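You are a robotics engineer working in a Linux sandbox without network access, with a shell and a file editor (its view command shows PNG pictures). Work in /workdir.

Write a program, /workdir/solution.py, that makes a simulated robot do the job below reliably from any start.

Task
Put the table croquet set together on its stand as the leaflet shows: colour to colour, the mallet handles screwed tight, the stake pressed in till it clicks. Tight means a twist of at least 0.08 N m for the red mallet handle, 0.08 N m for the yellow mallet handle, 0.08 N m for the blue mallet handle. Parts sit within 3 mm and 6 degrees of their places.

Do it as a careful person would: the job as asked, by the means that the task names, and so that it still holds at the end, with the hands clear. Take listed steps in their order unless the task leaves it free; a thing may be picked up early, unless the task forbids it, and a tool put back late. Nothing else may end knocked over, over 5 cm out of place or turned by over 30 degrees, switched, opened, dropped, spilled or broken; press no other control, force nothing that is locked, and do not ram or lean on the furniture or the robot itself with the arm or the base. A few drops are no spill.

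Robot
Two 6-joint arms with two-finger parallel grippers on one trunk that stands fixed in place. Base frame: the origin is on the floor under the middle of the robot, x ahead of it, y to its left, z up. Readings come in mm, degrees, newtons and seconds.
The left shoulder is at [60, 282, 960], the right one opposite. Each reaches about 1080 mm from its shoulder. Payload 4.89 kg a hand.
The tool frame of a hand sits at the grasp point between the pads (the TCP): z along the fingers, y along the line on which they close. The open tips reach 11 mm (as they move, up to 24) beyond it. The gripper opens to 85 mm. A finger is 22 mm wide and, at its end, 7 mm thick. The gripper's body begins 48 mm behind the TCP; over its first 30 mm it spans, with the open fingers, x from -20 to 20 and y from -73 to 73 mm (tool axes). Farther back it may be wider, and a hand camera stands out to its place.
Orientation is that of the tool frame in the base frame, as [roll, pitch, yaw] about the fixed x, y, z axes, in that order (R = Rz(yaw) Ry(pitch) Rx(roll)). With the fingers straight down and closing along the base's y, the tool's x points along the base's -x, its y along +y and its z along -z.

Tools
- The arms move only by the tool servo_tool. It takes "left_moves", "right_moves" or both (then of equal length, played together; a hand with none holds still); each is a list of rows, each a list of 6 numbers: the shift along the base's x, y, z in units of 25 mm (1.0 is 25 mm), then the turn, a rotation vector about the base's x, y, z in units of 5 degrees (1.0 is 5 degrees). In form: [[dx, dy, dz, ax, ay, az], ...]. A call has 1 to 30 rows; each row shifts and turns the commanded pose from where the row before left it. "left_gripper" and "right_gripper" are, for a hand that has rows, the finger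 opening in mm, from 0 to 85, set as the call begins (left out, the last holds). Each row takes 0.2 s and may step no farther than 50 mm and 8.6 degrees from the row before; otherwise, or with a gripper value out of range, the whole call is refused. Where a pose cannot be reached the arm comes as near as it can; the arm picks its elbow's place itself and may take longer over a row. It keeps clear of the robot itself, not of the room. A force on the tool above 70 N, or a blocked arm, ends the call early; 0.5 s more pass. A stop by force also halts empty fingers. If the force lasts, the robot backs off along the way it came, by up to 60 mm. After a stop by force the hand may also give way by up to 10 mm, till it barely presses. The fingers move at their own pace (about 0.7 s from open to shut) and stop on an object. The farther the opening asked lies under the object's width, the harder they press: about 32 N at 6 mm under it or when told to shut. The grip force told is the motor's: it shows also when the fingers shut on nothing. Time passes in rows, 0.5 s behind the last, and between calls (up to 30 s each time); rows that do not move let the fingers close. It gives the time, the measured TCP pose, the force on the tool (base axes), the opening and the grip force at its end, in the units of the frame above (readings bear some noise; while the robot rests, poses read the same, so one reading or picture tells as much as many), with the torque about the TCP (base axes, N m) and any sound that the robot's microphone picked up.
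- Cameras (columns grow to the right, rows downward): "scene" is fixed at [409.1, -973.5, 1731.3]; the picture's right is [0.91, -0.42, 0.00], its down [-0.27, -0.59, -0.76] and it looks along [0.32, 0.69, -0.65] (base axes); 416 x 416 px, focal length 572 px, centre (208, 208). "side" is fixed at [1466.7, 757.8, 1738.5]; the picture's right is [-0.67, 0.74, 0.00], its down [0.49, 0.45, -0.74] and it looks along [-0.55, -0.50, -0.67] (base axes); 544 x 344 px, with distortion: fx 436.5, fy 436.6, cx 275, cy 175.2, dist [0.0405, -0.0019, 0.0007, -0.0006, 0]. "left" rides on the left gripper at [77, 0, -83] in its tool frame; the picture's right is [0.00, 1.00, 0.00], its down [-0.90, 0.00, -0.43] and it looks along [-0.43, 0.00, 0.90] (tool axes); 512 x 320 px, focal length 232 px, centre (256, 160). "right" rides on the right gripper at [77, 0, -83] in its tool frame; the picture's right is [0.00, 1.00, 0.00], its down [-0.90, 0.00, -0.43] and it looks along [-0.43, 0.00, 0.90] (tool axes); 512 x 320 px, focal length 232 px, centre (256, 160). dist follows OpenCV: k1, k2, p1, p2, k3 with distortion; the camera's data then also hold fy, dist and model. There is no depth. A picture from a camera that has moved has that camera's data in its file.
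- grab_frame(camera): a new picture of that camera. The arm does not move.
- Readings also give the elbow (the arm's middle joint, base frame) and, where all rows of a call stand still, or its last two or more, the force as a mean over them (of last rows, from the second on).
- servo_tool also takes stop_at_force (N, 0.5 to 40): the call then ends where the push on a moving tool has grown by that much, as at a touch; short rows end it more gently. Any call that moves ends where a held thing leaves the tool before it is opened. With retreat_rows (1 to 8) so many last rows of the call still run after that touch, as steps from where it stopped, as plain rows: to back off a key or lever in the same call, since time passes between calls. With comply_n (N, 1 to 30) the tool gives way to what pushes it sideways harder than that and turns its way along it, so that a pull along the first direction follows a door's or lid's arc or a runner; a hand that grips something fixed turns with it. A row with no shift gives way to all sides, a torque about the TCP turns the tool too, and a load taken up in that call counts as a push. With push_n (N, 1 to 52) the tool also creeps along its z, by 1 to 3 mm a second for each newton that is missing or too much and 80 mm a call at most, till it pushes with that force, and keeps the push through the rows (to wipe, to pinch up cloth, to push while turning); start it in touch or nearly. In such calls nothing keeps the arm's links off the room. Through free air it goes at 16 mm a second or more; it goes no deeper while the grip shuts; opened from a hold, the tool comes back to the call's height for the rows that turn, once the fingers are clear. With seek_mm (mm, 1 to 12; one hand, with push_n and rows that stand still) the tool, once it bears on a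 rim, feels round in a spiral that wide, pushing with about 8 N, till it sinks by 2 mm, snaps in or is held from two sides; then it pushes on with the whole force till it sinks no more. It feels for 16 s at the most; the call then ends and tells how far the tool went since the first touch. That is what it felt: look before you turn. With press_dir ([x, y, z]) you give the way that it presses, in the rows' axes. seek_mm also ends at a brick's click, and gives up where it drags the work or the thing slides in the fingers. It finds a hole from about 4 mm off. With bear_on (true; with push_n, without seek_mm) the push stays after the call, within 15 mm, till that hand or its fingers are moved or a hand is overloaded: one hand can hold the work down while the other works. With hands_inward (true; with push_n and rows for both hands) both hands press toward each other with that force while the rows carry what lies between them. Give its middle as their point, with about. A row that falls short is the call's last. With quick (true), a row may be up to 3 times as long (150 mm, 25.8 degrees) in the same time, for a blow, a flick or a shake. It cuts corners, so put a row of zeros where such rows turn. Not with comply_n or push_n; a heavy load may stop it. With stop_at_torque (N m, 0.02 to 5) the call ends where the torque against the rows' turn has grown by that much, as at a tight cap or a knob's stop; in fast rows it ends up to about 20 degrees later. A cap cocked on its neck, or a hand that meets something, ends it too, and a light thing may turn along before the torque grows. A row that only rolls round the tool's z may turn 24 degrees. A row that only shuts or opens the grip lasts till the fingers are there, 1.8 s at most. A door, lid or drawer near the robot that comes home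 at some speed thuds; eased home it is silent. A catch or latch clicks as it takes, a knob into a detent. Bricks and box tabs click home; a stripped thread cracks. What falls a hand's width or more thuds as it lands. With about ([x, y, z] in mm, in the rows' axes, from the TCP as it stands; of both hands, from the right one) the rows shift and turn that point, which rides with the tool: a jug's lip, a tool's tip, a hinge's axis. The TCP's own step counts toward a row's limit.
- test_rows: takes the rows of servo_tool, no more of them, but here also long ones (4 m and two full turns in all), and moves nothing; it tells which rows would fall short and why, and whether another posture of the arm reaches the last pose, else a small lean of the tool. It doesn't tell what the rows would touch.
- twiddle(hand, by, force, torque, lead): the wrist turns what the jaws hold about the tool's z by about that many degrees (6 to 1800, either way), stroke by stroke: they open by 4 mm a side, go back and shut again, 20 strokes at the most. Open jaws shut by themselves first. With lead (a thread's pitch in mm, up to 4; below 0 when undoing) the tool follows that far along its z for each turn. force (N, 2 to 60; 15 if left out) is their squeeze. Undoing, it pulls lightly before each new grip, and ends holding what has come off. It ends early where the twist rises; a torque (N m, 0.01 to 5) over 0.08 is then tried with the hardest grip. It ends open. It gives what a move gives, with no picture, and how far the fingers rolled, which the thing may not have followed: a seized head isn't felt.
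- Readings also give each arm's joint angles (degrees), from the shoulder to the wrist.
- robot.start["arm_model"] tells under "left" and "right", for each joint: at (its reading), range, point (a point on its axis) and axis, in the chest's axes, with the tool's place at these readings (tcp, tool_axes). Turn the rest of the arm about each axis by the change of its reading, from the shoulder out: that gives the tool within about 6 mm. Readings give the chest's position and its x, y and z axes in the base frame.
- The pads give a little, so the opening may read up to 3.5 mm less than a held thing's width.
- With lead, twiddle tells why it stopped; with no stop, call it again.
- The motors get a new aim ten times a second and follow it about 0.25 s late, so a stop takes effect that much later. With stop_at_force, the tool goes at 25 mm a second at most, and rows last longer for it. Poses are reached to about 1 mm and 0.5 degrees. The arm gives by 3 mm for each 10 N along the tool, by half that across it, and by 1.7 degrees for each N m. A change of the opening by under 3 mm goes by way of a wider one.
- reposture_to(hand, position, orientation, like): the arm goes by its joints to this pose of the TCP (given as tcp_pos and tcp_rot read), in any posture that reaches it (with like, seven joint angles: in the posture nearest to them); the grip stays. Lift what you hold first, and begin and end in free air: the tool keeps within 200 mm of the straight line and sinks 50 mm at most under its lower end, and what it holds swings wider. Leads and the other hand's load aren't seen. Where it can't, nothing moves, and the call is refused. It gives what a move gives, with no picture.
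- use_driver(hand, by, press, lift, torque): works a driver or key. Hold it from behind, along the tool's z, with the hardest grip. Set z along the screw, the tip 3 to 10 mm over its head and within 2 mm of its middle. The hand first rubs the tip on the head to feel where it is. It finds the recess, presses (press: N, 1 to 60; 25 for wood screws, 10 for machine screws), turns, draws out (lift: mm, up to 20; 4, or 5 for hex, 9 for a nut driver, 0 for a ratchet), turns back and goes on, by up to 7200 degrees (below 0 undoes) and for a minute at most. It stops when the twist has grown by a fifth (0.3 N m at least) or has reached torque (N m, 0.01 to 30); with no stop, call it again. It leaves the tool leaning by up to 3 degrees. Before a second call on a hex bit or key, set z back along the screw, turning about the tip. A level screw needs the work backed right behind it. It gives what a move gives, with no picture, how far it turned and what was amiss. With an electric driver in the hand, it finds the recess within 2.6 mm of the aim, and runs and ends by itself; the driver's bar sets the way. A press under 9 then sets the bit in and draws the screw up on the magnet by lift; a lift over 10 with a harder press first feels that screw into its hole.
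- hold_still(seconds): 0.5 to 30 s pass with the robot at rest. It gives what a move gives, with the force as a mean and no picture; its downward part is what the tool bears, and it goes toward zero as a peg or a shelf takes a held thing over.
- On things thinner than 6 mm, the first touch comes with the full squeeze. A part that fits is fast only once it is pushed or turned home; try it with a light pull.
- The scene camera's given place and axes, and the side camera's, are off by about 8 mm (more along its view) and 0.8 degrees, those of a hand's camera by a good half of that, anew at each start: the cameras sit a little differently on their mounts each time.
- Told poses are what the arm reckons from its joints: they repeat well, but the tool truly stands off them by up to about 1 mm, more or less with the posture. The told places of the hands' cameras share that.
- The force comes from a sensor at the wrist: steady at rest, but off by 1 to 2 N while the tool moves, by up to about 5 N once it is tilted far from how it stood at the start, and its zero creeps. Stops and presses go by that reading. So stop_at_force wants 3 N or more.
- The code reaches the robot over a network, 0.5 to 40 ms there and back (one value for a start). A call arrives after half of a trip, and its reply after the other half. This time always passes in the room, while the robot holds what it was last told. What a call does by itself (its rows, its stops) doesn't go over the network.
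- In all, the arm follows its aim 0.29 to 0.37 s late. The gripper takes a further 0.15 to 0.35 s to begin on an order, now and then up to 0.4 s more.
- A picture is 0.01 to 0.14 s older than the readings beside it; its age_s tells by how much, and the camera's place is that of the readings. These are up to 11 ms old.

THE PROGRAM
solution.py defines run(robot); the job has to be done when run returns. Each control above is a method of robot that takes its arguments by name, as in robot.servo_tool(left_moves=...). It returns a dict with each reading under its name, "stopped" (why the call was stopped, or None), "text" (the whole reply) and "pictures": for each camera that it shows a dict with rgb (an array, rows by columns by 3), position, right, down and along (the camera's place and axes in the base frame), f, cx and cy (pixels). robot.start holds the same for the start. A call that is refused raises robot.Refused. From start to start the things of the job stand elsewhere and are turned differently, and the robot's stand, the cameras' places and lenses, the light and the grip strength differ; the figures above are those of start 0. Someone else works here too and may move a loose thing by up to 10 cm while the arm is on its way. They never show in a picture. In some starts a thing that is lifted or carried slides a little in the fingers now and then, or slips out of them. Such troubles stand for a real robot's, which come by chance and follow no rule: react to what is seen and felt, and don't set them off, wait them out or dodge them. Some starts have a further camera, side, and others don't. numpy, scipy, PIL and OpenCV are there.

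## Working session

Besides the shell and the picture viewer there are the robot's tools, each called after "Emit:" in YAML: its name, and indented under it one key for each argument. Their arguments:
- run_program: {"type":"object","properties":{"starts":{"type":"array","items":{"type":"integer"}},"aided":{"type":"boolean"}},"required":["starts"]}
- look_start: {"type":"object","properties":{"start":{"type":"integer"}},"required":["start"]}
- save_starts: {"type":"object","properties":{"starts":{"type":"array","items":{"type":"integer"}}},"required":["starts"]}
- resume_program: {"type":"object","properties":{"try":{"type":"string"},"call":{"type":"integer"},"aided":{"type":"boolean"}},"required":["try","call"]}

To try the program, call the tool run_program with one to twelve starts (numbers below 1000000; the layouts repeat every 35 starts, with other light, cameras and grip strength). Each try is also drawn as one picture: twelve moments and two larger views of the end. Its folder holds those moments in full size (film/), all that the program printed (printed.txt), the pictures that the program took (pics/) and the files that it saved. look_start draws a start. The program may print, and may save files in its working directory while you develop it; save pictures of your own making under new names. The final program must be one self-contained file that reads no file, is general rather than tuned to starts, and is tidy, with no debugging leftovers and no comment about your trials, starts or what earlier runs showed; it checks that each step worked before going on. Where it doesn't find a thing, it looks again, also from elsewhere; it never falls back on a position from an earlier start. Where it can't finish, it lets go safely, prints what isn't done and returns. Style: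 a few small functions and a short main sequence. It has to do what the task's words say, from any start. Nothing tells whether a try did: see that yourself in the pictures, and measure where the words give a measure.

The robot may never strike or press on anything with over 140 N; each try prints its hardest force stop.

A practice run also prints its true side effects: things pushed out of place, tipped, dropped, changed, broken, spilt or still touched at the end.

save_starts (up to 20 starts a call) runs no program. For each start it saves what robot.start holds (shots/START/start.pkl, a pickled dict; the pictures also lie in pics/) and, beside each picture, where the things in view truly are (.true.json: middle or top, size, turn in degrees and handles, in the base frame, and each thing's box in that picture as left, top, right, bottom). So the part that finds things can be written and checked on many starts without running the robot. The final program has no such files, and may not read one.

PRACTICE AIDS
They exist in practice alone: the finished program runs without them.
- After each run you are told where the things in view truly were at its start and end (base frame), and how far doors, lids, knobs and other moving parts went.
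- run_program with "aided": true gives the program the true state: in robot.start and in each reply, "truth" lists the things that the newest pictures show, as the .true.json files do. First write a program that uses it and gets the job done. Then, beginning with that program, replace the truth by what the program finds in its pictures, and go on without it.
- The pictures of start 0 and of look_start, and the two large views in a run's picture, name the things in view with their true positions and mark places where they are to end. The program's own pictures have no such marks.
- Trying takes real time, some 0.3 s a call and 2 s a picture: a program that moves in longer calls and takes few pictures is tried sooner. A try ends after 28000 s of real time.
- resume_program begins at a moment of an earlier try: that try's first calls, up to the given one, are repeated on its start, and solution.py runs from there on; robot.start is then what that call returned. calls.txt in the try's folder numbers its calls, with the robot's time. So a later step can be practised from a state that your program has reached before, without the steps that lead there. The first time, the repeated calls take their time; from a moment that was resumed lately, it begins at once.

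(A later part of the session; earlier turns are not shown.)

```bash
cd /workdir/dev; cat src/e_job.py
```

```text
# ------------------------------------------------------------------ taking and placing

LIFT, BACK = 45, 70
BERTH = 30                          # how far from all else the hands stay when one hands a part to the other
PLAY = {"hoop": 18, "stand": 12}    # how much wider than a part the fingers let go, where that is not 8
SINK = {"head": (3, 7, 8), "ball": (1, 4, 5), "handle": (-2, 2.5, 4), "hoop": (2, 11, 8), "stake": (-4, 9, 20)}
# over a part's seat: the height to lower it to, the height from which it is in, and the force to stop at


def fallen(bench, part):
    return not upright(part.pose) and not bench.holder()


def nested(bench, part):
    """Whether a loose head lies about its cradle, from whose colour it does not stand out."""
    return part.kind == "head" and not bench.holder() and norm(part.centre() - part.centre(bench.seat(part))) < 30


def best_tool(bench, arm, part, pose, hold, opening, ignore=(), roll=0):
    """The cheapest way to have a hold on a part at a pose, the hand turned to near a roll, as cost and twin."""
    tools = pose @ part.twins @ hold
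    stages = np.stack([tools, tools @ shift(z=-BACK / 2), tools @ shift(z=-BACK), shift(z=LIFT) @ tools], 1)
    handed = bench.holder() not in (None, arm, *ignore)
    if handed:      # out of the other hand, it is not lifted
        stages[:, 3] = tools
    strain = arm.strain(stages.reshape(-1, 4, 4)).reshape(-1, 4).max(1)
    cost = 8 * strain + angle(tools[:, :3, 2], -UP) / 7 + abs(arm.roll(tools) - roll) / 40
    cost += 25 * sum((1 - norm(tools[:, :3, 3] - place, axis=1) / 40).clip(0) for place in bench.misses)
    cost[strain >= 1] = np.inf
    lowest = part.points(pose)[:, 2].min() + BOARD * (part.kind == "ball")      # a ball may lie against a board's edge
    floor = TABLE + 20 if part is bench.stand else np.clip(lowest, TABLE, TABLE + BOARD)
    usable = np.isfinite(cost)
    if usable.any():
        poses = stages[usable].reshape(-1, 4, 4)
        gap = bench.clearance(arm, poses, opening, [part, *ignore], floor, False)
        if handed:
            gap = np.minimum(gap, bench.clearance(arm, poses, opening, [part, bench.other(arm)]) - 0.7 * BERTH)
        gap = gap.reshape(-1, 4).min(1)
        cost[usable] += np.where(gap > 0, 1.5 * (10 - gap).clip(0), np.inf)
    return cost.min(), part.twins[cost.argmin()]


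def placing(bench, arm, part, goal, hold, width):
    """The cheapest way to put a part at a goal with a hold, as cost and twin. What stands on the stand goes along with it."""
    riders = [other for other in bench.parts if other.mounted and part is bench.stand]
    return best_tool(bench, arm, part, goal, hold, width + PLAY.get(part.kind, 8), [bench.other(arm), *riders])


def nips(hoop):
    """Holds on a fallen hoop: rather on a leg than on the bar, and best square to the wire, both fingertips equally high."""
    holds = [(hold, width, cost + 15) for hold, width, cost in hoop.catches]
    legs = [(shift(x, 0, z), abs(z - 22) / 4) for x in (-21, 21) for z in (22, 30, 38, 46, 8)]
    for wire, cost in legs + [(shift(z=66.5) @ turn(y=90), 25)]:
        slant = np.degrees(np.arctan2(*(hoop.pose @ wire)[2, 1::-1])) % 180 - 90
        most = 90 if (hoop.pose @ wire)[2, 3] > hoop.centre()[2] else 30     # a low wire has the rest of the hoop over it
        holds += [(wire @ turn(z=np.clip(slant, -most, most)) @ hold, width, cost + extra + 20 * abs(hold[2, 2]))
                  for hold, width, extra in grips((0, 0, 0), 90, 3, (14, 19, 24.5), ACROSS)]
    return holds


def choices(bench, part, goal):
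    """The ways to take a part next, as (cost, arm, hold, width, roll at the goal): best such as lead there, else catches."""
    giver = bench.holder()
    arms, ways = [arm for arm in bench.arms if arm is not giver], []
    for arm, (hold, width, cost) in itertools.product(arms, [] if fallen(bench, part) else part.grips):
        effort, twin = placing(bench, arm, part, goal, hold, width)
        if np.isfinite(effort):
            ways.append((cost + effort, arm, hold, width, arm.roll((goal @ twin @ hold)[None])[0]))
    if not (giver and ways):
        catches = nips(part) if part.kind == "hoop" and fallen(bench, part) else part.catches
        ways += [(cost + 100, arm, hold, width, 0) for arm in arms for hold, width, cost in catches]
    return sorted(ways, key=lambda way: way[0])


def plan(bench, part, ways):
    """The arm, the hold, the width and the finger opening with which a part is best taken, or None."""
    best = np.inf, None
    for (cost, arm, hold, width, roll), play in itertools.product(ways, (8,) if fallen(bench, part) else (18, 8)):
        cost += (18 - play) / 2 + norm(part.centre() - arm.base) / 50
        if cost < best[0]:
            taking, twin = best_tool(bench, arm, part, part.pose, hold, width + play, roll=roll)
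            best = min(best, (cost + taking, (arm, twin @ hold, width, width + play)), key=lambda option: option[0])
    return best[1]


def hold_out(bench, giver, ways):
    """Hold a part out low over the table, leaning toward the other hand, so that this can take it in one of some ways."""
    part, hold = giver.load
    taker = bench.other(giver)
    points = bench.random.uniform((680, -300, 850, 10, -45, 0), (800, 300, 1080, 80, 15, 360), (4000, 6))
    tools = fold(points * (1, 1, 1, -giver.sign, 1, 1))
    holds = np.array([twin @ way[2] for way in ways[:12] for twin in part.twins[::1 + len(part.twins) // 12]])
    takes = (tools[:, None] @ inv(hold) @ holds).reshape(-1, 4, 4)
    hard = taker.strain(takes) + angle(takes[:, :3, 2], np.array([0.3, -0.6 * taker.sign, -0.74])) / 60
    hard = hard.reshape(len(tools), -1)
    best = np.argsort(2 * giver.strain(tools) + hard.min(1) + points[:, 2] / 150 + abs(points[:, 1]) / 500)[:800]
    tools, takes = tools[best], takes[best * len(holds) + hard[best].argmin(1)]
    gaps = [bench.clearance(taker, takes @ shift(z=-back), 30, [part, giver]) for back in (0, BACK)]
    clear = np.min([bench.clearance(giver, tools, giver.opening), *gaps], 0) > BERTH
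    for tool in tools[clear & (giver.strain(tools) < 1)][:20]:
        part.pose = tool @ inv(hold)
        if plan(bench, part, ways[:12]):
            bench.travel(giver, tool)
            return see_load(giver, giver.view())
    raise Trouble("it cannot be handed over")


def approach(bench, part, goal):
    """Bring a suitable hand in front of a part, and see that the part lies as was thought. Gives the plan."""
    giver = bench.holder()
    if fallen(bench, part):
        locate(bench, part)
    for attempt in range(6):
        ways = choices(bench, part, goal)
        if giver and (attempt == 0 or not plan(bench, part, ways)):
            hold_out(bench, giver, ways)
        chosen = plan(bench, part, ways)
        if chosen:
            arm, hold, _, opening = chosen
            bench.travel(arm, part.pose @ hold @ shift(z=-BACK), opening)
            study(bench, arm.view(), part)
            if max(map(norm, step(arm.pose @ shift(z=BACK), part.pose @ hold))) < 9 + 3 * attempt:
                return chosen
        elif not giver:
            if attempt > 1:
                break
            locate(bench, part)
    raise Trouble("no way was found to take it")


def study(bench, view, part):
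    """Take from a close picture how a part lies."""
    giver = bench.holder()
    if nested(bench, part):
        part.pose = fit([view], part, part.pose, part.pose, (2, 4, 0, 0, 0, 3))[0]
    elif giver or fallen(bench, part):
        part.pose = fit([view], part, part.pose, shift(*part.centre()), (2, 2, 2 if giver else 0.5, 0.4, 0.4, 0.4), (7, 4, 2))[0]
    else:
        see(bench, view, part)
    if giver:
        giver.load = part, inv(part.pose) @ giver.pose


def grasp(bench, part, goal):
    """Close the fingers on a part. Gives the arm, its hold, and the weight that it felt with the hand empty."""
    for _ in range(2):
        arm, hold, width, opening = approach(bench, part, goal)
        tool = part.pose @ hold
        arm.line(tool @ shift(z=-40))
        tare = arm.weight
        wire = part.kind == "hoop" and fallen(bench, part)
        spare = wire * (24.5 - abs(hold[1, 3]))     # how far the tips are to reach past the wire
        bench.misses += [tool[:3, 3]] * wire        # should a nip not hold, the next is tried elsewhere
        touched = arm.line(tool @ shift(z=7 * (wire and spare < 4.5)), stop_at_force=6)["stopped"]
        if norm(step(arm.pose, tool)[0]) < (5 + spare if touched else 7.5):
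            if tare - arm.weight > 2.5 and not fallen(bench, part):     # closing would drag what the tips rest on
                arm.line(arm.pose @ shift(z=-3))
            if arm.clasp(width, bool(wire and touched)):
                return arm, inv(part.pose) @ arm.pose, tare
        bench.misses.append(tool[:3, 3])
        withdraw(arm, opening)
    raise Trouble("the fingers did not close on it")


def withdraw(arm, opening):
    """Let go and draw the hand straight back."""
    arm.load = None
    arm.grip(opening)
    arm.settle(arm.pose @ shift(z=-BACK), within=5)


def take(bench, part):
    """Take a part out of the other hand, or lift it from where it lies, making sure that nothing comes along."""
    giver = bench.holder()
    arm, hold, tare = grasp(bench, part, bench.seat(part))
    arm.load, tool = (part, hold), arm.pose
    if giver:
        withdraw(giver, giver.width + 18)
        return bench.park(giver)
    arm.line(shift(z=28) @ tool, pace=10)
    if arm.weight - tare > 2.7:
        arm.line(tool, pace=5, stop_at_force=8)
        withdraw(arm, arm.width + 8)
        raise Trouble("it is stuck")
    arm.line(shift(z=LIFT) @ tool)


def pick(bench, part):
    """Get a part into a hand that can put it in its seat. Gives the arm."""
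    for _ in range(5):
        arm = bench.holder()
        if arm and part.kind == "hoop" and abs(arm.load[1][2, 1]) > 0.5:    # nipped by the bar, which the other hand would need
            put_down(bench, arm)
            survey(bench, [part])
        elif arm and arm.load[1][2, 2] < -0.4:
            cost, twin = placing(bench, arm, part, bench.seat(part), arm.load[1], arm.width)
            if np.isfinite(cost):
                arm.load = part, twin @ arm.load[1]
                return arm
        take(bench, part)
    raise Trouble("its place cannot be reached")


def sound(bench, arm):
    """Feel how far a hoop has slid down in the fingers, by setting its legs on the stand beside their holes."""
    part, hold = arm.load
    tool = bench.seat(part) @ shift(y=-10) @ hold
    arm.line(shift(z=LIFT) @ tool)
    arm.line(shift(z=-10) @ tool, pace=3, stop_at_force=4)
    arm.load = part, shift(z=arm.pose[2, 3] - tool[2, 3]) @ hold
    arm.line(shift(z=LIFT) @ arm.pose)


def line_up(bench, arm, part):
    """Bring a held part over its seat, looking at both. Gives the tool's pose at the seat."""
    seen = sounded = False
    beside = shift(y=-10 * (part.kind == "hoop"))       # in line with the other hoops, its tip would not show against them
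    for _ in range(7):
        hold = arm.load[1]
        above = shift(z=LIFT) @ bench.seat(part) @ beside @ hold
        off = max(map(norm, step(arm.pose, above)))
        if seen and off < 3:
            return bench.seat(part) @ hold
        if off > 25:
            bench.travel(arm, above)
        else:
            arm.line(above)
        view = arm.view()
        see_load(arm, view)
        see(bench, view, bench.stand)
        seen = sounded or part.kind != "hoop" or abs(arm.load[1][0, 3] - hold[0, 3]) < 2.2
        if not seen:        # it has slid, and a picture does not tell down from along
            sound(bench, arm)
            sounded = True
    raise Trouble("it could not be lined up with its place")


def place(bench, arm, part):
    """Lower a held part into its seat and let go. Where it stands on the rim, look again, then try a little to each side."""
    height, entered, force = SINK[part.kind]
    for aside in ((0, 0), (0, 0), (1.8, 0), (-1.8, 0), (0, 1.8), (0, -1.8)):
        tool = line_up(bench, arm, part)
        tool[:3, 3] += bench.stand.pose[:3, :2] @ aside
        arm.settle(shift(z=22) @ tool)
        weight = arm.weight
        part.clicked = "snap" in arm.line(shift(z=height) @ tool, pace=4, stop_at_force=force)["text"]
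        perched = part.kind == "head" and weight - arm.weight > 2.5     # one end bears on the rim while the other sinks
        if arm.pose[2, 3] - tool[2, 3] < entered and not perched:
            part.pose, part.mounted = bench.seat(part), True
            return withdraw(arm, arm.width + PLAY.get(part.kind, 8))
        arm.line(shift(z=22) @ tool)
    raise Trouble("it did not go in")


def put_down(bench, arm):
    """Lower what a hand holds onto a free spot of the table, and let go."""
    part, hold = arm.load
    depth = max(24, part.points(inv(hold))[:, 2].max())
    spots = table_grid(5).reshape(-1, 3)
    tools = np.tile(DOWN, (len(spots), 1, 1))
    tools[:, :3, 3] = spots + (depth + 60) * UP
    merit = bench.room.ravel().clip(max=110) * ~over(bench.stand.pose, spots, 70) - abs(spots[:, 1]) / 20 - 100 * arm.strain(tools)
    bench.travel(arm, tools[merit.argmax()])
    arm.line(shift(z=-68) @ arm.pose, stop_at_force=4)
    withdraw(arm, arm.width + 18)
    part.pose = None


def hole_up(bench, part):
    return any(shows_hole(view, part.pose) for view in locate(bench, part)) and upright(part.pose)


def tip_over(bench, part):
    """Take a head by its ends, tip it over its edge and let it settle on its next face."""
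    before, after = (hold for hold, _, _ in grips((0, 0, 0), 90, 66, (13,), (-15, 45)))
    arm = bench.nearest_arm(part.centre())
    cost, twin = best_tool(bench, arm, part, part.pose, after, 84)
    if not np.isfinite(cost) or not upright(part.pose):
        raise Trouble("it cannot be rolled where it lies")
    pose = part.pose @ twin
    bench.travel(arm, pose @ before @ shift(z=-BACK), 84)
    if not arm.line(pose @ before, stop_at_force=6)["stopped"] and arm.clasp(66):
        arm.line(shift(z=10) @ pose @ before)
        arm.line(shift(z=10) @ pose @ after)
        arm.line(pose @ after, pace=3, stop_at_force=4)
    withdraw(arm, 84)


def turn_up(bench, part):
    """See that a loose head lies free, its hole on top. If not, lay it on the open table and roll it face by face."""
    if nested(bench, part):
        yaw = np.degrees(np.arctan2(part.pose[1, 0], part.pose[0, 0]))
        part.pose = shift(*part.centre()[:2], bench.seat(part)[2, 3]) @ turn(z=yaw)
    elif hole_up(bench, part):
        return
    take(bench, part)
    put_down(bench, bench.holder())
    survey(bench, [part])
    for _ in range(6):
        if hole_up(bench, part):
            return
        tip_over(bench, part)
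    raise Trouble("its hole was not found")


# ------------------------------------------------------------------ the stand

def overreach(bench, part, stands):
    """For poses of the stand, how hard it is to get at a part's seat: 0 is easy, 1 or more can hardly be done."""
    def easiest(arms, grips):
        twins = spins(min(len(part.twins), 8))
        holds = np.array([twin @ hold for hold, _, cost in grips if cost <= 2 for twin in twins])
        if part.kind in ("hoop", "stake"):      # the camera and the wrist have to stay away from the handles
            holds = holds[carried(holds, np.array([[82, 0, -93.0], [0, 0, -150]]))[..., 1].max(1) < 60]
        tools = (stands[:, None] @ part.seat @ holds @ shift(z=-BACK)).reshape(-1, 4, 4)
        return np.min([(arm.strain(tools) + angle(tools[:, :3, 2], -UP) / 60).reshape(len(stands), -1) for arm in arms], (0, 2))

    hard = easiest([bench.nearest_arm(part.centre())], part.grips)
    return np.maximum(hard, easiest(bench.arms, part.touches)) if part.touches else hard


def best_slide(bench, parts):
    """Poses along a free way over the table that brings some parts' seats into easier reach; none if there is no such way."""
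    moves = np.array(list(itertools.product(range(-180, 41, 15), range(-180, 181, 15), range(-63, 64, 9))), float)
    ways = np.array([[shift(*move[:2] * share) @ bench.stand.pose @ turn(z=move[2] * share) for share in (0.25, 0.5, 0.75, 1)]
                     for move in moves])
    rim = np.array([(u, v, 0) for u in np.linspace(-135, 135, 19) for v in np.linspace(-77, 77, 11)])
    free = (sample(bench.room, (carried(ways, rim)[..., 1::-1] - WORK_AREA[0, ::-1]) / 5) > 7).all((1, 2))
    ends = np.array([bench.stand.pose, *ways[free, -1]])
    hard = {part: overreach(bench, part, ends).clip(0.4) for part in bench.known() if not part.mounted}
    cost = 200 * np.max([hard[part] for part in parts if part in hard], 0) + 60 * np.max(list(hard.values()), 0)
    best = np.argmin(cost + np.r_[-15, abs(moves[free]) @ (0.1, 0.1, 0.25)])
    return ways[free][best - 1] if best else []


def bring_stand_near(bench, part):
    """Slide the stand over the table while seats are beyond reach; for the last time before the handles go in."""
    for _ in range(3):
        parts = [other for other in bench.known() if not other.mounted and part.kind in (other.kind, "handle")]
        if max(overreach(bench, other, bench.stand.pose[None])[0] for other in parts) < 0.8:
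            return
        survey(bench, [part])
        way = best_slide(bench, parts)
        if not len(way):
            return
        arm, hold, _ = grasp(bench, bench.stand, way[-1])
        for pose in way:
            if arm.line(pose @ hold, pace=6, stop_at_force=25)["stopped"]:
                break
        bench.set_stand(arm.pose @ inv(hold))
        withdraw(arm, arm.width + PLAY["stand"])
        see(bench, arm.view(), bench.stand)


# ------------------------------------------------------------------ finishing

def confirm(bench, part):
    """Make sure that a part is in its seat, from where a hand is or else from a new place. Gives its pose in the seat's frame."""
    point = part.centre(bench.seat(part))
    for arm in bench.arms:
        if norm(arm.pose[:3, 3] - point) < 130:
            with contextlib.suppress(Trouble):
                return check(bench, arm.view(), part)
    return check(bench, bench.look(bench.nearest_arm(point), point, 200), part)


def hover(bench, part):
    """Bring a hand over a part on the stand, to work on it. Gives the arm and its pose in the seat's frame."""
    options = []
    for arm, (hold, opening, cost) in itertools.product(bench.arms, part.touches):
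        effort, twin = best_tool(bench, arm, part, bench.seat(part), hold, opening)
        options.append((effort + cost + 5 * (norm(arm.pose[:3, 3] - part.centre()) > 250), arm, twin @ hold, opening))
    cost, arm, hold, opening = min(options, key=lambda option: option[0])
    if not np.isfinite(cost):
        raise Trouble("no hand can get at it")
    bench.travel(arm, bench.seat(part) @ hold @ shift(z=-BACK), opening)
    return arm, hold


def screw_tight(bench, part):
    """Turn a handle home till the twist has risen well over what is asked."""
    arm, hold = hover(bench, part)
    height = check(bench, arm.view(), part)[2, 3]
    arm.line(shift(z=height) @ bench.seat(part) @ hold, stop_at_force=6)
    for _ in range(4):
        stopped = arm.call("twiddle", hand=arm.side, by=720, force=20, lead=3, torque=0.13)["stopped"] or ""
        if stopped:
            break
    withdraw(arm, 34)
    twist = re.search(r"([\d.]+) N m", stopped)
    tight = float(twist[1]) >= 0.1 if twist else "torque asked" in stopped
    if check(bench, arm.view(), part)[2, 3] > -4.5 or not tight:
        raise Trouble(f"it is not screwed home ({stopped})")


def straighten(bench, part):
    """Nudge the top of a leaning hoop just past upright, where it stays."""
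    arm, hold = hover(bench, part)
    push, before = 12.8, 0
    for _ in range(7):
        lean = np.degrees(check(bench, arm.view(), part)[1, 2])
        if abs(lean) < 3:
            return
        push += 0.9 * np.sign(lean * before)
        seat, before = bench.seat(part), lean
        arm.line(seat @ hold, stop_at_force=4)
        arm.line(seat @ shift(y=-push * np.sign(lean)) @ hold, pace=2)
        arm.line(seat @ hold, pace=3)
        arm.line(seat @ hold @ shift(z=-BACK))
    raise Trouble("it still leans")


def press_home(bench, part):
    """Press on the stake's top with closed fingers, unless it has clicked already."""
    if not part.clicked:
        confirm(bench, part)
        arm, hold = hover(bench, part)
        seat = bench.seat(part)
        part.clicked = "snap" in arm.line(shift(z=-12) @ seat @ hold, pace=4, stop_at_force=25)["text"]
        arm.line(seat @ hold @ shift(z=-BACK))
    if confirm(bench, part)[2, 3] > 2 and not part.clicked:
        raise Trouble("it did not click")


FINISH = {"head": confirm, "ball": confirm, "handle": screw_tight, "hoop": straighten, "stake": press_home}


# ------------------------------------------------------------------ the job

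PATIENCE = 10   # failures after which a part is given up


def install(bench, part):
    """Bring one part from wherever it is to its finished state."""
    if part.pose is None:
        survey(bench, [part] if bench.room is not None else bench.parts)
    if not part.mounted:
        if nested(bench, part) or part.kind == "head" and part.failures and not bench.holder():
            turn_up(bench, part)
        if part.kind in ("head", "ball", "handle") and not bench.holder():
            bring_stand_near(bench, part)
        place(bench, pick(bench, part), part)
    FINISH[part.kind](bench, part)
    part.done = True


def recover(bench, part):
    """After a failure, take a fresh look. A part that is still held gets one more try before it is put down."""
    arm = bench.holder()
    if arm and part.failures % 2:
        return see(bench, bench.look(arm, bench.stand.centre(), 330), bench.stand)
    if arm:
        put_down(bench, arm)
    survey(bench, [part])


def attempt(step, name, *arguments):
    """Do a step and tell whether it worked."""
    try:
        step(*arguments)
    except Trouble as trouble:
        print(f"{name}: {trouble}")
        return False
    return True


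def next_part(bench):
    """The first part of the leaflet that is still to do and not given up. A handle needs its head."""
    places = [tuple(part.seat[:2, 3]) for part in bench.parts]
    return next((part for part, spot in zip(bench.parts, places) if not part.done and part.failures < PATIENCE
                 and (part.kind != "handle" or bench.parts[places.index(spot)].done)), None)


def inspect(bench):
    """Look at the stand from two sides, and put each part that seems amiss back on the list."""
    middle = bench.stand.pose[:3, 3] + 60 * UP
    views = [bench.look(bench.nearest_arm(middle), middle, 300, yaw) for yaw in (-75, 75)]
    see(bench, views[0], bench.stand)
    for part in bench.parts:
        if part.done and part.kind != "head":       # a handle that stands right tells of its head
            pose, score = in_seat(bench, views, part)
            part.done = score > SURE and angle(pose[:3, 2], UP) < 3.5


def assemble(bench):
    while part := bench.holder().load[0] if bench.holder() else next_part(bench):
        if not attempt(install, part.name, bench, part):
            part.failures += 1
            attempt(recover, part.name, bench, part)
            part.failures += 3 * (part.pose is None)    # it has been looked for from many places
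        if part.failures >= PATIENCE and bench.holder():
            withdraw(bench.holder(), 85)


def run(robot):
    bench = Bench(robot)
    assemble(bench)
    for _ in range(3):
        if any(part.done for part in bench.parts) and attempt(inspect, "inspection", bench) and not next_part(bench):
            break
        assemble(bench)
    for arm in bench.arms:
        attempt(bench.park, f"{arm.side} arm", arm)
    missing = [part.name for part in bench.parts if not part.done]
    print("Not done: " + ", ".join(missing) if missing else "The set is together.")
```

```bash
cd /workdir/dev; cat src/d_find.py; cat tail_rdrop3.py; cat f.sh g.sh
```

```text
# ------------------------------------------------------------------ finding things

POSTS = {"left": ((680, 100), (800, 300), (680, 480)), "right": ((680, -100), (820, -300), (680, -450))}
SURE, FAIR = 0.4, 0.3       # scores for a thing that may be anywhere and for one that is expected


def scan(bench, offset):
    """For each arm, pictures of its half of the table from above."""
    return {arm: [photograph(bench, arm, shift(*np.add(post, offset), 1090) @ DOWN) for post in POSTS[arm.side]]
            for arm in bench.arms}


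def photograph(bench, arm, pose):
    bench.travel(arm, pose, opening=0)
    return arm.view()


def nearest_views(views, point):
    far = [norm(view.camera[:3, 3] - point) + 1000 * (1 - sample(view.open, view.project(point[None]))[0]) for view in views]
    return [view for view, distance in zip(views, far) if distance < 1.75 * min(far)]


def enough(part):
    """The score from which a part counts as found. Thin wire shows poorly from afar."""
    return FAIR if part.kind == "hoop" else SURE


def search(bench, views, part):
    """The best pose at which pictures show a part, and its score."""
    def doubt(poses):
        """For lying on its side, for a place that misled before, and for standing where nothing holds it up."""
        middles, standing = part.centre(poses), upright(poses)
        misled = np.any([norm(middles - point, axis=-1) < 20 for kind, point in bench.mirages if kind == part.kind], 0)
        unheld = standing > (bench.origin is None or norm(middles - bench.origin, axis=-1) < 270)
        if part.kind in ("handle", "stake"):    # the stand has wood and all the colours side by side
            misled = misled | over(stand, middles.reshape(-1, 3)).reshape(standing.shape)
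        if part.kind == "hoop":                 # on its edge, it has to lean on something on the stand
            unheld = unheld | ((abs(poses[..., 2, 0]) > 0.75) > over(stand, middles.reshape(-1, 3), 15).reshape(standing.shape))
        return 0.2 * ~standing + 0.4 * misled + {"hoop": 5, "stake": 0.3}.get(part.kind, 0) * unheld

    stand = None if part is bench.stand else bench.stand.pose
    rough = itertools.islice(guesses(views, part, stand, doubt), 14 if part.kind == "hoop" else 6)
    return max((refine(nearest_views(views, part.anchor(guess)), part, guess) for guess in rough),
               key=lambda found: (found[1] > enough(part), found[1] - doubt(found[0])), default=(None, 0))


def calibrate(bench, arm, far):
    """Find how a hand's camera sits on its mount, from far and near pictures of the stand."""
    stand = bench.stand
    views = far + [bench.look(arm, stand.pose[:3, 3], 270, yaw) for yaw in (-75, 75)]
    seen = [max(search(bench, [view], stand), refine([view], stand, stand.pose), key=lambda found: found[1]) for view in views]
    seen = [pose if score > FAIR else stand.pose for pose, score in seen]
    pose, change = fit(views, stand, stand.pose, stand.pose, (12, 12, 0, 0, 0, 3, 5, 5, 7, 0.7, 0.7, 0.7), (12, 6, 3, 2, 2), seen)
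    for view in views:
        view.camera = view.camera @ change
    scores = [match([view], stand, pose) for view in views]
    if min(max(scores[:-2]), *scores[-2:]) < 0.45:
        raise Trouble("the pictures of the stand disagree")
    arm.mount, arm.calibrated, stand.pose = change, True, pose


def survey(bench, wanted):
    """Find the stand and the loose parts; look again from elsewhere while a wanted one is missing."""
    missing = [part for part in bench.parts if not part.mounted]
    for offset in ((0, 0), (-30, 70), (30, -70)):
        pictures = scan(bench, offset + bench.random.uniform(-15, 15, 2))
        views = sum(pictures.values(), [])
        pose, score = max((search(bench, [view], bench.stand) for view in views), key=lambda found: found[1])
        if score < FAIR:
            continue
        bench.set_stand(pose)
        for arm, far in pictures.items():
            if not arm.calibrated:
                calibrate(bench, arm, far)
        missing = find_parts(bench, views, missing)
        bench.room = free_room(bench, views)
        if not any(part.done for part in bench.parts):
            bench.rack = make_rack(bench.known())
        review(bench, views)
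        if not set(missing) & set(wanted):
            return
    raise Trouble("it was not found")


def find_parts(bench, views, parts):
    """Find parts, the big ones first, leaving out of the pictures what is explained. Gives those not found."""
    for part in parts:
        part.pose = None
    for part in parts:
        pose, score = in_seat(bench, nearest_views(views, bench.seat(part)[:3, 3]), part)
        if score > SURE and part.kind != "head":
            part.pose, part.mounted = pose, True
    views = [view.without(bench.known()) for view in views]
    loose = [part for part in parts if not part.mounted]
    for part in sorted(loose, key=lambda part: part.kind in ("ball", "stake", "hoop")):
        pose, score = search(bench, views, part)
        if score > enough(part):
            part.pose = pose
            views = [view.without([part]) for view in views]
            if part.kind in ("head", "ball", "handle"):     # hoops and the stake are too easily mistaken from afar
                bench.set_loose(part, pose)
            if bench.origin is None and part.kind == "handle":
                bench.origin = part.centre()
    hoops = [part for part in bench.parts if part.kind == "hoop" and not part.mounted]
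    poses = sorted((hoop.pose for hoop in hoops), key=lambda pose: 1e9 if pose is None else norm(step(pose, bench.stand.pose)[0]))
    for hoop, pose in zip(hoops, poses):
        hoop.pose = pose
    return [part for part in bench.parts if part.pose is None]


def review(bench, views):
    """Put balls and hoops back on the list that no longer show in their seats."""
    for part in bench.parts:
        if part.done and part.kind in ("ball", "hoop"):
            part.done = in_seat(bench, nearest_views(views, part.centre()), part)[1] > 0.2


def free_room(bench, views):
    """For each 5 mm cell of the table, the distance to the nearest thing or edge, the stand aside."""
    grid = table_grid(5)
    free = np.max([sample(view.paint["table"] * view.open, view.project(grid)) for view in views], 0) > 0.5
    free = free & (grid[..., 0] < bench.walls[0]) | over(bench.stand.pose, grid, 12)
    free = cv2.morphologyEx(np.uint8(free), cv2.MORPH_CLOSE, np.ones((2, 2), np.uint8))
    edge = int(np.median(free.argmax(0)))
    free[max(edge - 5, 0):edge + 2] = 1     # a corner of the stand may stand out a little over the near edge
    for part in bench.known():
        if not part.mounted:
            spheres = beads(part.blocks)
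            middles = carried(part.pose, spheres[:, :3])
            free[(norm(grid[..., None, :2] - middles[:, :2], axis=-1) < spheres[:, 3] + 2).any(-1)] = 0
    return 5 * cv2.distanceTransform(np.pad(free, 1), cv2.DIST_L2, 5)[1:-1, 1:-1]


def see(bench, view, part):
    """Take the place of the stand or of a loose part from a close picture. It may have been moved a little way."""
    rest = view.without([other for other in bench.known() if other is not part])
    probes = carried(part.pose, np.array([point for point, _ in part.probes], float))
    if part is bench.stand and sample(rest.open, rest.project(probes)).sum() < 6:       # only a corner of it shows
        return bench.set_stand(fit([rest], part, part.pose, part.pose, (3, 3, 0, 0, 0, 0.5), (6, 3, 2))[0])
    pose, score = refine([rest if part is bench.stand else view], part, part.pose)
    if score < 0.55:
        found, better = search(bench, [rest], part)
        if better > score + 0.05 and norm(part.centre(found) - part.centre()) < 140:
            pose, score = found, better
    if score < FAIR + 0.05:
        bench.mirages.append((part.kind, part.centre()))
        raise Trouble(f"the {part.kind} is not where it was")
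    if part is bench.stand:
        bench.set_stand(pose)
    else:
        bench.set_loose(part, pose)


def locate(bench, part):
    """Take the height and the slant of a loose part from close pictures from two sides. Gives the pictures."""
    arm, views, seen = bench.nearest_arm(part.centre()), [], []
    for yaw in (-60, 60):
        views.append(bench.look(arm, part.centre(), 220, yaw))
        see(bench, views[-1], part)
        seen.append(part.pose)
    part.pose = fit(views, part, part.pose, shift(*part.centre()), (10, 10, 10, 8, 8, 8), (5, 4, 2, 2), seen)[0]
    return views


def see_load(arm, view):
    """Take from a picture how a part sits between the fingers. Most likely it has not slid."""
    part, hold = arm.load
    pinch, pose = view.tool @ shift(z=10), view.tool @ inv(hold)
    along, _, height = (hold @ shift(z=20))[:3, 3]
    if part.kind == "hoop" and abs(along) > 12:     # held by a leg, it may have swung about that
        leg = pose @ shift(21 * np.sign(along), 0, height)
        starts = [leg @ turn(z=swung) @ inv(leg) @ pose for swung in (0, -20, 20, -40, 40)]
        part.pose, score = likeliest([view], part, [fit([view], part, start, leg, (1, 1, 3, 3, 3, 10), (8, 4, 2, 2))[0] for start in starts])
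        if score < 0.05:
            raise Trouble("it does not show between the fingers")
    elif part.kind == "hoop":
        part.pose = pose @ shift(*leg_tip(view, pose))
    else:
        turns = np.array((0.3, 1, 0.7)) * (part.kind != "ball")
        poses = [fit([view], part, pose, pinch, (1, 0.4, 1, *turns), (4, 2, 2))[0]]
        for slid, swung in itertools.product((0, 9, 20) if part.girth else (0, 9), (0, -8, 8) if turns.any() else (0,)):
            start = pinch @ shift(z=slid) @ turn(y=swung) @ inv(pinch) @ pose
            poses.append(fit([view], part, start, pinch, (2, 0.4, 4, *turns * (1, 4, 2)), (10, 5, 2, 2))[0])
        pose, score = likeliest([view], part, poses, 0.25 if part.girth else 0.13)
        part.pose = pose if score > FAIR else poses[0]
    arm.load = part, inv(part.pose) @ view.tool


def in_seat(bench, views, part):
    """The pose and score of a part in its seat, moved only as the seat lets it."""
    snug = (0.5, 0.5, 0.5, 0.3, 0.3, 0.5)
    ways = {"head": [(shift(), (1, *snug[1:]), 3)] + [(shift(3 * s, 0, 4) @ turn(y=-8 * s), (2, 1, 1, 0.3, 1, 0.5), 5) for s in (-1, 1)],
            "handle": [(shift(z=-9), snug, 3), (shift(), (0.5, 0.5, 1, 2, 2, 0), 12)],
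            "hoop": [(turn(x=lean), (0.5, 0.5, 0.5, 4, 0.5, 0.5), 5) for lean in (0, -5, 5)],
            "stake": [(shift(), snug, 3), (shift(z=8), (0.5, 0.5, 3, 1, 1, 0), 6)]}.get(part.kind, [(shift(), snug, 2)])
    seat = bench.seat(part)
    views = [view.without([other for other in bench.known() if other is not part and
                           norm(other.centre() - view.camera[:3, 3]) < norm(part.centre(seat) - view.camera[:3, 3])]) for view in views]
    return likeliest(views, part, [fit(views, part, seat @ start, seat, spread, (reach, 2, 2))[0] for start, spread, reach in ways])


def check(bench, view, part):
    """Make sure from a close picture that a part is in its seat. Gives its pose in the seat's frame."""
    see(bench, view, bench.stand)
    part.pose, score = in_seat(bench, [view], part)
    part.mounted = score > FAIR and (part.kind != "head" or shows_hole(view, part.pose) and angle(part.pose[:3, 2], UP) < 4)
    if not part.mounted:
        raise Trouble("it does not sit in its place")
    return inv(bench.seat(part)) @ part.pose
_follow = Arm.follow
_PENDING = None
def _drop_follow(self, poses, opening=None, **options):
    global _PENDING
    if _PENDING is None:
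        rng = np.random.default_rng(int(abs(self.robot.start['left_tcp_pos'][0]) * 10) + _SEED)
        _PENDING = {n: int(rng.integers(3, 30)) for n in _DROP}; note('DROPS', _PENDING)
    if self.load and self.load[0].name in _PENDING:
        name = self.load[0].name
        if _PENDING[name] < len(poses) or 'stop_at_force' in options:
            k = _PENDING.pop(name) * ('stop_at_force' not in options)
            if k: _follow(self, poses[:k], opening, **options)
            note('INJECT drop', name, self.pose[:3, 3]); self.load = None
            _follow(self, poses[k:k + 3 * ('stop_at_force' not in options)] if 'stop_at_force' not in options else [self.pose], self.opening + 8); self.rows([np.zeros(6)] * 5); self.rows([np.r_[0, 0, 1, 0, 0, 0]] * 2); self.grip(0)
            raise Trouble('it slipped out of the fingers')
        _PENDING[name] -= len(poses)
    return _follow(self, poses, opening, **options)
Arm.follow = _drop_follow
_next_part = next_part
def next_part(bench):
    heads = {p.name.split()[0]: p.done for p in bench.parts if p.kind == 'head'}
    return next((p for p in bench.parts if p.name in _NAMES and not p.done and p.failures < PATIENCE and (p.kind != 'handle' or heads[p.name.split()[0]])), None)
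def _noscrew(bench, part): confirm(bench, part)
FINISH['handle'] = _noscrew
def inspect(bench): pass
PATIENCE = 4
_MAXFAIL = 40
_SEED = 2
_NAMES = [p.name for p in make_parts()]
_DROP = ['hoop 1', 'hoop 3', 'hoop 4']
PATIENCE = 5
_nips, _put_down, _BAR = nips, put_down, []
def nips(hoop):
    holds = _nips(hoop)
    if not _BAR and not hoop.failures > 2 and int(abs(_B[0].left.robot.start['left_tcp_pos'][0]) * 10) % 3 == 0:
        return [(h, w, c - 40 * (abs(h[2, 1]) > 0.5)) for h, w, c in holds]
    return holds
def put_down(bench, arm):
    _BAR.append(1); _put_down(bench, arm)
#!/bin/bash
# f.sh run range [quiet]
sed -n "$2p" /workdir/runs/$1/dev.log | sed 's/np.float64//g; s/array//g; s/mallet //; s/  */ /g; s/\[ /[/g; s/, /,/g; s/stop_at_force/sf/; s/moves=//; s/gripper=/g/' | awk -v q="$3" 'q==""||$0!~/^ #/||$0~/pic|stop|heard|twiddle/' | cut -c1-${W:-170}; echo
#!/bin/bash
# g.sh run 'part name' : the lines of that part's installs, compact
awk -v p="$2" '/^===== install/{on=index($0,p)>0} on && ($0!~/^   #/ || $0~/stopped|thud|pic/) && ($0!~/^(search|in_seat)/ || index($0,p)>0) && $0!~/^see stand|^calibrate|^===== (survey|recover)|^leg_tip/ {print NR": "$0}' /workdir/runs/$1/dev.log | sed 's/np.float64//g; s/array//g; s/mallet //; s/  */ /g; s/\[ /[/g; s/, /,/g; s/stop_at_force/sf/; s/moves=//; s/gripper=/g/; s/stopped in row.*force on the tool changed.*/STOP/; s/stopped in row.*left the tool.*/LEFT/' | awk '/ pic [0-9]+/{p=p" "$4; next} {if(p!=""){printf "(pic%s) ",p; p=""} print}' | uniq -f1 | cut -c1-${W:-170}
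```

```bash
cd /workdir/dev; W=150 ./g.sh 045_start433 'hoop 4' | tail -70
```

```text
512: ===== install hoop 4 real 1044
513: plan hoop 4 right hold [-0. 0. 64.5] z [-0.0,0.0,-1.0] w 3 o 21 
(pic 71) 516: see hoop 4 [0.65] at [670. -294. 782.] err [-3.6 1.1 0. ] tilt 0.0/3 dyaw 0.1 
520: grasp hoop 4 tare 0.2 o 3.3 
524: INJECT drop hoop 4 [798.3 -94.9 867.7]
529: FAILED it slipped out of the fingers
(pic 72 73 74 75 76 77) 551: search hoop 4 [0.89,0.35,0.43,0.22,0.28,0.18,0.75,0.38,0.28,0.16,0.19,0.3,0.24,0.21] [772. -37. 800.] tilt 0 [5.5s]
559: ===== install hoop 4 real 1125
560: plan hoop 4 right hold [-0. 0. 64.5] z [-0.0,0.0,-1.0] w 3 o 21 
(pic 78) 563: see hoop 4 [0.64] at [773. -32. 800.] err [-0.9 2.2 6. ] tilt 0.0/5 dyaw 1.5 
567: grasp hoop 4 tare -0.5 o 3.3 
(pic 79) 573: see_load [] at [831. -46. 839.] err [-1.7 -0.8 5.6] tilt 0.1/1 dyaw 0.7 hold [1.1 1.1 64.9] 
(pic 80) 578: see_load [] at [833. -40. 839.] err [-2.7 -0.9 5.5] tilt 0.3/1 dyaw 0.7 hold [1.6 1. 64.9] 
583: #339 t750 R7 sf=8 -> [833.4,-29.6,845.2] [-180,0,-175] F [0.9,-0.3,-0.4] o 2.9 STOP
(pic 81) 588: see_load [] at [832. -39. 839.] err [-2.9 -0.4 5.8] tilt 0.3/0 dyaw 0.8 hold [1.6 0.4 64.9] 
592: #345 t758 R8 sf=8 -> [832.8,-29.3,831.1] [-180,0,-175] F [-0.6,-0.6,1.2] o 2.9 STOP
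(pic 82) 598: in_seat hoop 4 [0.88] [-0. -0.2 -0. ] lean -0.5 at [832. -31. 794.] err [-0.9 -0.6 -0. ] tilt 0.5/1 dyaw 0.6 
```

```bash
cd /workdir/runs; for s in 430 431 438 448; do echo "== $s"; cut -c1-150 045_start$s/printed.txt | head -16; grep -n -E "INJECT|thud|put_down" 045_start$s/dev.log | cut -c1-170; done
```

```text
== 430
hoop 1: it slipped out of the fingers
hoop 3: it slipped out of the fingers
hoop 4: it slipped out of the fingers
hoop 4: the hoop is not where it was
hoop 4: there is no place to look from
hoop 4: the hoop is not where it was
hoop 4: the hoop is not where it was
Not done: hoop 4
344:INJECT drop hoop 1 [742.1 -47.3 866.5]
402:put_down right 
524:INJECT drop hoop 3 [850.   65.5 858.1]
601:INJECT drop hoop 4 [635.  -82.9 888.3]
602:   #352 t799  Lmoves=5 Lgripper=11.1 -> [673.9, -58.2, 910.7] [-119, 26, -136] F [-0.9, 2.2, 0.1] o 10.8 heard: thud, thud, thud, thud
== 431
hoop 1: it slipped out of the fingers
hoop 3: it slipped out of the fingers
hoop 3: the hoop is not where it was
hoop 4: there is no place to look from
hoop 4: the hoop is not where it was
hoop 4: the hoop is not where it was
hoop 4: there is no place to look from
hoop 4: the hoop is not where it was
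Not done: hoop 4
374:INJECT drop hoop 1 [ 726.1 -230.   852.2]
376:   #218 t488  Rmoves=5 -> [726.4, -229.9, 869.2] [180, 16, 90] F [-1.1, -0.2, -0.5] o 10.9 heard: thud
485:INJECT drop hoop 3 [804.4 -31.4 959.1]
486:   #283 t646  Rmoves=5 Rgripper=10.6 -> [789.1, -0.1, 931.6] [-174, 3, 105] F [-0.2, -0.5, -0.2] o 10.9 heard: thud, thud
543:put_down right 
== 438
hoop 1: it slipped out of the fingers
hoop 1: it slipped out of the fingers
hoop 1: it slipped out of the fingers
hoop 1: it slipped out of the fingers
hoop 1: it slipped out of the fingers
hoop 3: the hoop is not where it was
hoop 3: it slipped out of the fingers
hoop 4: the hoop is not where it was
hoop 4: the hoop is not where it was
hoop 4: the hoop is not where it was
hoop 4: the hoop is not where it was
hoop 4: the hoop is not where it was
Not done: hoop 1, hoop 4
289:INJECT drop hoop 1 [710.2 -54.7 859.8]
346:put_down right 
385:   #231 t529  Rmoves=19 -> [673.1, 219.4, 872.0] [180, 15, -86] F [0.9, 0.8, -0.3] o 0.0 heard: thud stopped in row 19 (right hand): the held thing left the tool; the
647:INJECT drop hoop 3 [ 673.  -301.5  827.3]
== 448
hoop 1: it slipped out of the fingers
hoop 3: it slipped out of the fingers
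hoop 4: there is no place to look from
hoop 4: the hoop is not where it was
hoop 4: the hoop is not where it was
hoop 4: the hoop is not where it was
hoop 4: the hoop is not where it was
Not done: hoop 4
337:INJECT drop hoop 1 [666.6  76.8 883.6]
338:   #202 t459  Rmoves=5 Rgripper=10.8 -> [666.4, 141.2, 868.8] [-180, 0, -94] F [0.3, -0.3, 0.1] o 10.8 heard: thud, thud
339:   #203 t461  Rmoves=5 -> [666.5, 141.1, 869.0] [-180, 0, -94] F [0.4, -0.2, 0.0] o 10.8 heard: thud
434:INJECT drop hoop 3 [ 714.3 -190.4  863.3]
```

```bash
cd /workdir/dev; W=170 ./f.sh 045_start433 490,560 q | grep -v "^ #" | grep -v "pic" | head -30; echo; W=170 ./g.sh 045_start438 'hoop 1' | head -60
```

```text
search stand [0.43,0.55,0.17,0.16,0.17,0.17] [722. 17. 750.] tilt 0 
search stand [0.47,0.47,0.21,0.17,0.14,0.24] [718. 16. 750.] tilt 0 
search stand [0.5,0.15,0.16,0.08,0.17,0.11] [721. 15. 750.] tilt 0 
search stand [0.62,0.62,0.18,0.16,0.16,0.18] [722. 16. 750.] tilt 0 
search stand [0.65,0.65,0.46,0.36,0.51,0.26] [721. 17. 750.] tilt 0 
search stand [0.09,0.12,0.1,0.05,0.07,0.04] [671. -64. 750.] tilt 0 
in_seat hoop 3 [0.67] [-0.4 -0. -0. ] lean 1.9 at [773. -35. 794.] err [-1.2 -0.4 -0. ] tilt 1.9/2 dyaw -0.6 
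search hoop 4 [0.6,0.57,0.35,0.32,0.27,0.2,0.21,0.23,0.2,0.08,0.2,0.2,0.21,0.18] [671. -292. 782.] tilt 0 [3.4s]
search stake [0.56,0.08,0.24,0.14,0.2,0.04] [860. -331. 803.] tilt 0 
in_seat red ball [0.93] [0.2 -0.2 -0. ] lean -0.0 at [634. 2. 778.] err [-0.7 0.5 -0. ] 
in_seat yellow ball [0.82] [-0. -0.2 -0.2] lean 0.0 at [722. 11. 778.] err [-1.3 -0.2 -0.2] 
in_seat blue ball [0.9] [0.1 -0.2 -0.1] lean -0.0 at [809. 19. 778.] err [-1.6 0. -0.1] 
in_seat hoop 1 [0.55] [-0.1 0. -0. ] lean 1.3 at [622. -50. 794.] err [-2.1 0. -0.1] tilt 1.3/2 dyaw -0.6 
in_seat hoop 2 [0.68] [-0.2 -0. -0.1] lean -1.8 at [680. -46. 794.] err [-1.4 -0.4 -0.1] tilt 1.8/2 dyaw 0.4 
===== install hoop 3 real 1033
see stand [0.91] at [722. 16. 758.] err [-0.4 -0.6 0. ] dyaw 0.4 
in_seat hoop 3 [0.86] [-0. 0. -0.] lean 2.0 at [774. -36. 794.] err [-0.2 -0.7 -0. ] tilt 2.0/2 dyaw -0.5 
===== install hoop 4 real 1044
plan hoop 4 right hold [-0. 0. 64.5] z [-0.0,0.0,-1.0] w 3 o 21 
see hoop 4 [0.65] at [670. -294. 782.] err [-3.6 1.1 0. ] tilt 0.0/3 dyaw 0.1 
grasp hoop 4 tare 0.2 o 3.3 
INJECT drop hoop 4 [798.3 -94.9 867.7]
FAILED it slipped out of the fingers
===== recover hoop 4 real 1068
===== survey real 1068
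search stand [0.6,0.6,0.19,0.37,0.14,0.17] [721. 17. 750.] tilt 0 
search stand [0.54,0.54,0.21,0.19,0.14,0.23] [721. 17. 750.] tilt 0 
search stand [0.67,0.67,0.67,0.18,0.17,0.27] [721. 14. 750.] tilt 0 
search stand [0.62,0.63,0.2,0.43,0.43,0.17] [721. 16. 750.] tilt 0 
search stand [0.67,0.65,0.35,0.28,0.22,0.34] [721. 17. 750.] tilt 0 

276: ===== install hoop 1 real 544
277: plan hoop 1 left hold [0. 0. 64.5] z [0.0,0.0,-1.0] w 3 o 21 
(pic 37) 281: see hoop 1 [0.64] at [719. -125. 782.] err [-1.4 0.9 0. ] tilt 0.0/2 dyaw -0.3 
285: grasp hoop 1 tare 0.1 o 2.8 
289: INJECT drop hoop 1 [710.2 -54.7 859.8]
294: FAILED it slipped out of the fingers
(pic 38 39 40 41 42 43) 316: search hoop 1 [0.62,0.57,0.94,0.56,0.4,0.3,0.3,0.42,0.36,0.22,0.27,0.22,0.26,0.26] [682. -1. 752.] tilt 90 [3.4s]
324: ===== install hoop 1 real 608
(pic 44) 327: see hoop 1 [0.92] at [682. -0. 752.] err [-1.1 -0.4 -0.1] tilt 89.6/90 dyaw 0.4 
(pic 45) 330: see hoop 1 [0.92] at [682. -0. 752.] err [-1.3 -0.4 0.5] tilt 89.6/90 dyaw 0.2 
331: locate hoop 1 at [682. -0. 753.] err [-1.3 -0.4 0.6] tilt 89.8/90 dyaw 0.4 
332: plan hoop 1 right hold [0. 24.5 66.6] z [-0.0,-1.0,-0.0] w 3 o 11 
(pic 46) 335: study hoop 1 at [682. -0. 753.] err [-0.7 -0.1 0.6] tilt 89.8/90 dyaw 0.5 
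339: grasp hoop 1 tare 1.6 o 4.0 
343: #208 t466 R6 sf=4 -> [689.8,-374.4,764.5] [180,0,-180] F [0.6,0.3,1.4] o 4.0 STOP
346: put_down right 
(pic 47 48 49 50 51 52) 367: search hoop 1 [0.6,0.95,0.57,0.54,0.34,0.28,0.33,0.35,0.27,0.23,0.27,0.54,0.41,0.46] [689. -407. 743.] tilt 90 [3.5s]
375: plan hoop 1 right hold [0.5 0. 64.6] z [0.26,0.0,-0.97] w 3 o 21 
(pic 53) 378: see hoop 1 [0.61] at [793. -128. 782.] err [-2.5 1.8 0. ] tilt 0.1/2 dyaw 0.4 
382: grasp hoop 1 tare -0.0 o 3.2 
385: #231 t529 R19 -> [673.1,219.4,872.0] [180,15,-86] F [0.9,0.8,-0.3] o 0.0 heard: thud LEFT
386: FAILED it slipped out of the fingers
(pic 54 55 56 57 58 59) 409: search hoop 1 [0.95,0.56,0.51,0.35,0.34,0.27,0.32,0.3,0.21,0.23,0.37,0.3,0.45,0.14] [689. -407. 743.] tilt 90 [2.9s]
417: ===== install hoop 1 real 865
418: plan hoop 1 right hold [0.5 0. 64.6] z [0.26,0.0,-0.97] w 3 o 21 
(pic 60) 421: search hoop 1 [0.49,0.44,0.13,0.09,0.24,0.22,0.19,0.26,0.15,0.1,0.13,0.15,0.25,0.17] [711. -230. 782.] tilt 0 
422: see hoop 1 [0.46,0.49,0.44,0.13,0.09,0.24,0.22,0.19,0.26,0.15,0.1,0.13,0.15,0.25,0.17] at [711. -237. 782.] err [-2.4 -0.9 0. ] tilt 0.2/2 dyaw -0.4 
426: grasp hoop 1 tare 0.1 o 3.2 
429: #253 t590 R22 -> [696.4,-60.2,862.0] [180,15,-90] F [0.9,-0.1,0.2] o 0.0 LEFT
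430: FAILED it slipped out of the fingers
(pic 61 62 63 64 65 66) 452: search hoop 1 [0.57,0.93,0.93,0.34,0.32,0.31,0.34,0.29,0.25,0.43,0.2,0.22,0.3,0.27] [689. -407. 744.] tilt 90 [4.4s]
460: ===== install hoop 1 real 992
(pic 67) 463: see hoop 1 [0.97] at [728. -108. 751.] err [-1.7 0.5 1.1] tilt 93.0/90 dyaw -0.8 
(pic 68) 466: see hoop 1 [0.93] at [729. -108. 752.] err [-1.5 0.5 1.5] tilt 93.0/90 dyaw 0.0 
467: locate hoop 1 at [729. -108. 751.] err [-1.5 0.5 0.5] tilt 91.0/90 dyaw -0.1 
468: plan hoop 1 right hold [-21.3 24.5 22. ] z [0.01,-1.0,0.0] w 3 o 11 
(pic 69) 471: study hoop 1 at [729. -108. 751.] err [-1.5 0.7 0.6] tilt 91.0/90 dyaw -0.0 
473: #274 t655 R5 sf=6 -> [748.8,-121.4,772.9] [-180,-1,-94] F [1.2,0.1,1.4] o 10.8 STOP
476: grasp hoop 1 tare -0.5 o 3.2 
477: #277 t660 R5 -> [748.8,-121.3,776.5] [180,-1,-94] F [0.5,-0.2,0.8] o 2.4 LEFT
478: FAILED it slipped out of the fingers
(pic 70 71 72 73 74 75) 499: search hoop 1 [0.91,0.94,0.35,0.34,0.32,0.36,0.33,0.31,0.34,0.47,0.29,0.26,0.26,0.18] [689. -407. 743.] tilt 90 [4.2s]
507: ===== install hoop 1 real 1101
(pic 76) 510: see hoop 1 [0.97] at [728. -109. 751.] err [-0.7 0.4 1.1] tilt 90.0/90 dyaw -0.2 
(pic 77) 513: see hoop 1 [0.92] at [728. -109. 751.] err [-0.8 0.2 1.1] tilt 90.0/90 dyaw -0.1 
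514: locate hoop 1 at [728. -109. 751.] err [-0.8 0.4 1.1] tilt 90.7/90 dyaw -0.2 
515: plan hoop 1 right hold [-21.1 24.5 46. ] z [0.01,-1.0,0.0] w 3 o 11 [3.9s]
(pic 78) 518: study hoop 1 at [728. -109. 751.] err [-0.6 0.2 1. ] tilt 90.7/90 dyaw -0.1 
520: #297 t721 R5 sf=6 -> [750.6,-98.3,772.9] [-180,-1,-94] F [0.4,0.2,1.7] o 11.2 STOP
523: grasp hoop 1 tare -0.6 o 3.2 [4.6s]
524: #300 t726 R5 -> [751.1,-98.3,779.0] [-180,0,-94] F [0.9,0.1,0.5] o 1.2 LEFT
525: FAILED it slipped out of the fingers
(pic 79 80 81 82 83 84) 546: search hoop 1 [0.96,0.85,0.35,0.39,0.36,0.39,0.33,0.45,0.3,0.35,0.3,0.21,0.47,0.16] [689. -407. 744.] tilt 90 [4.0s]
```

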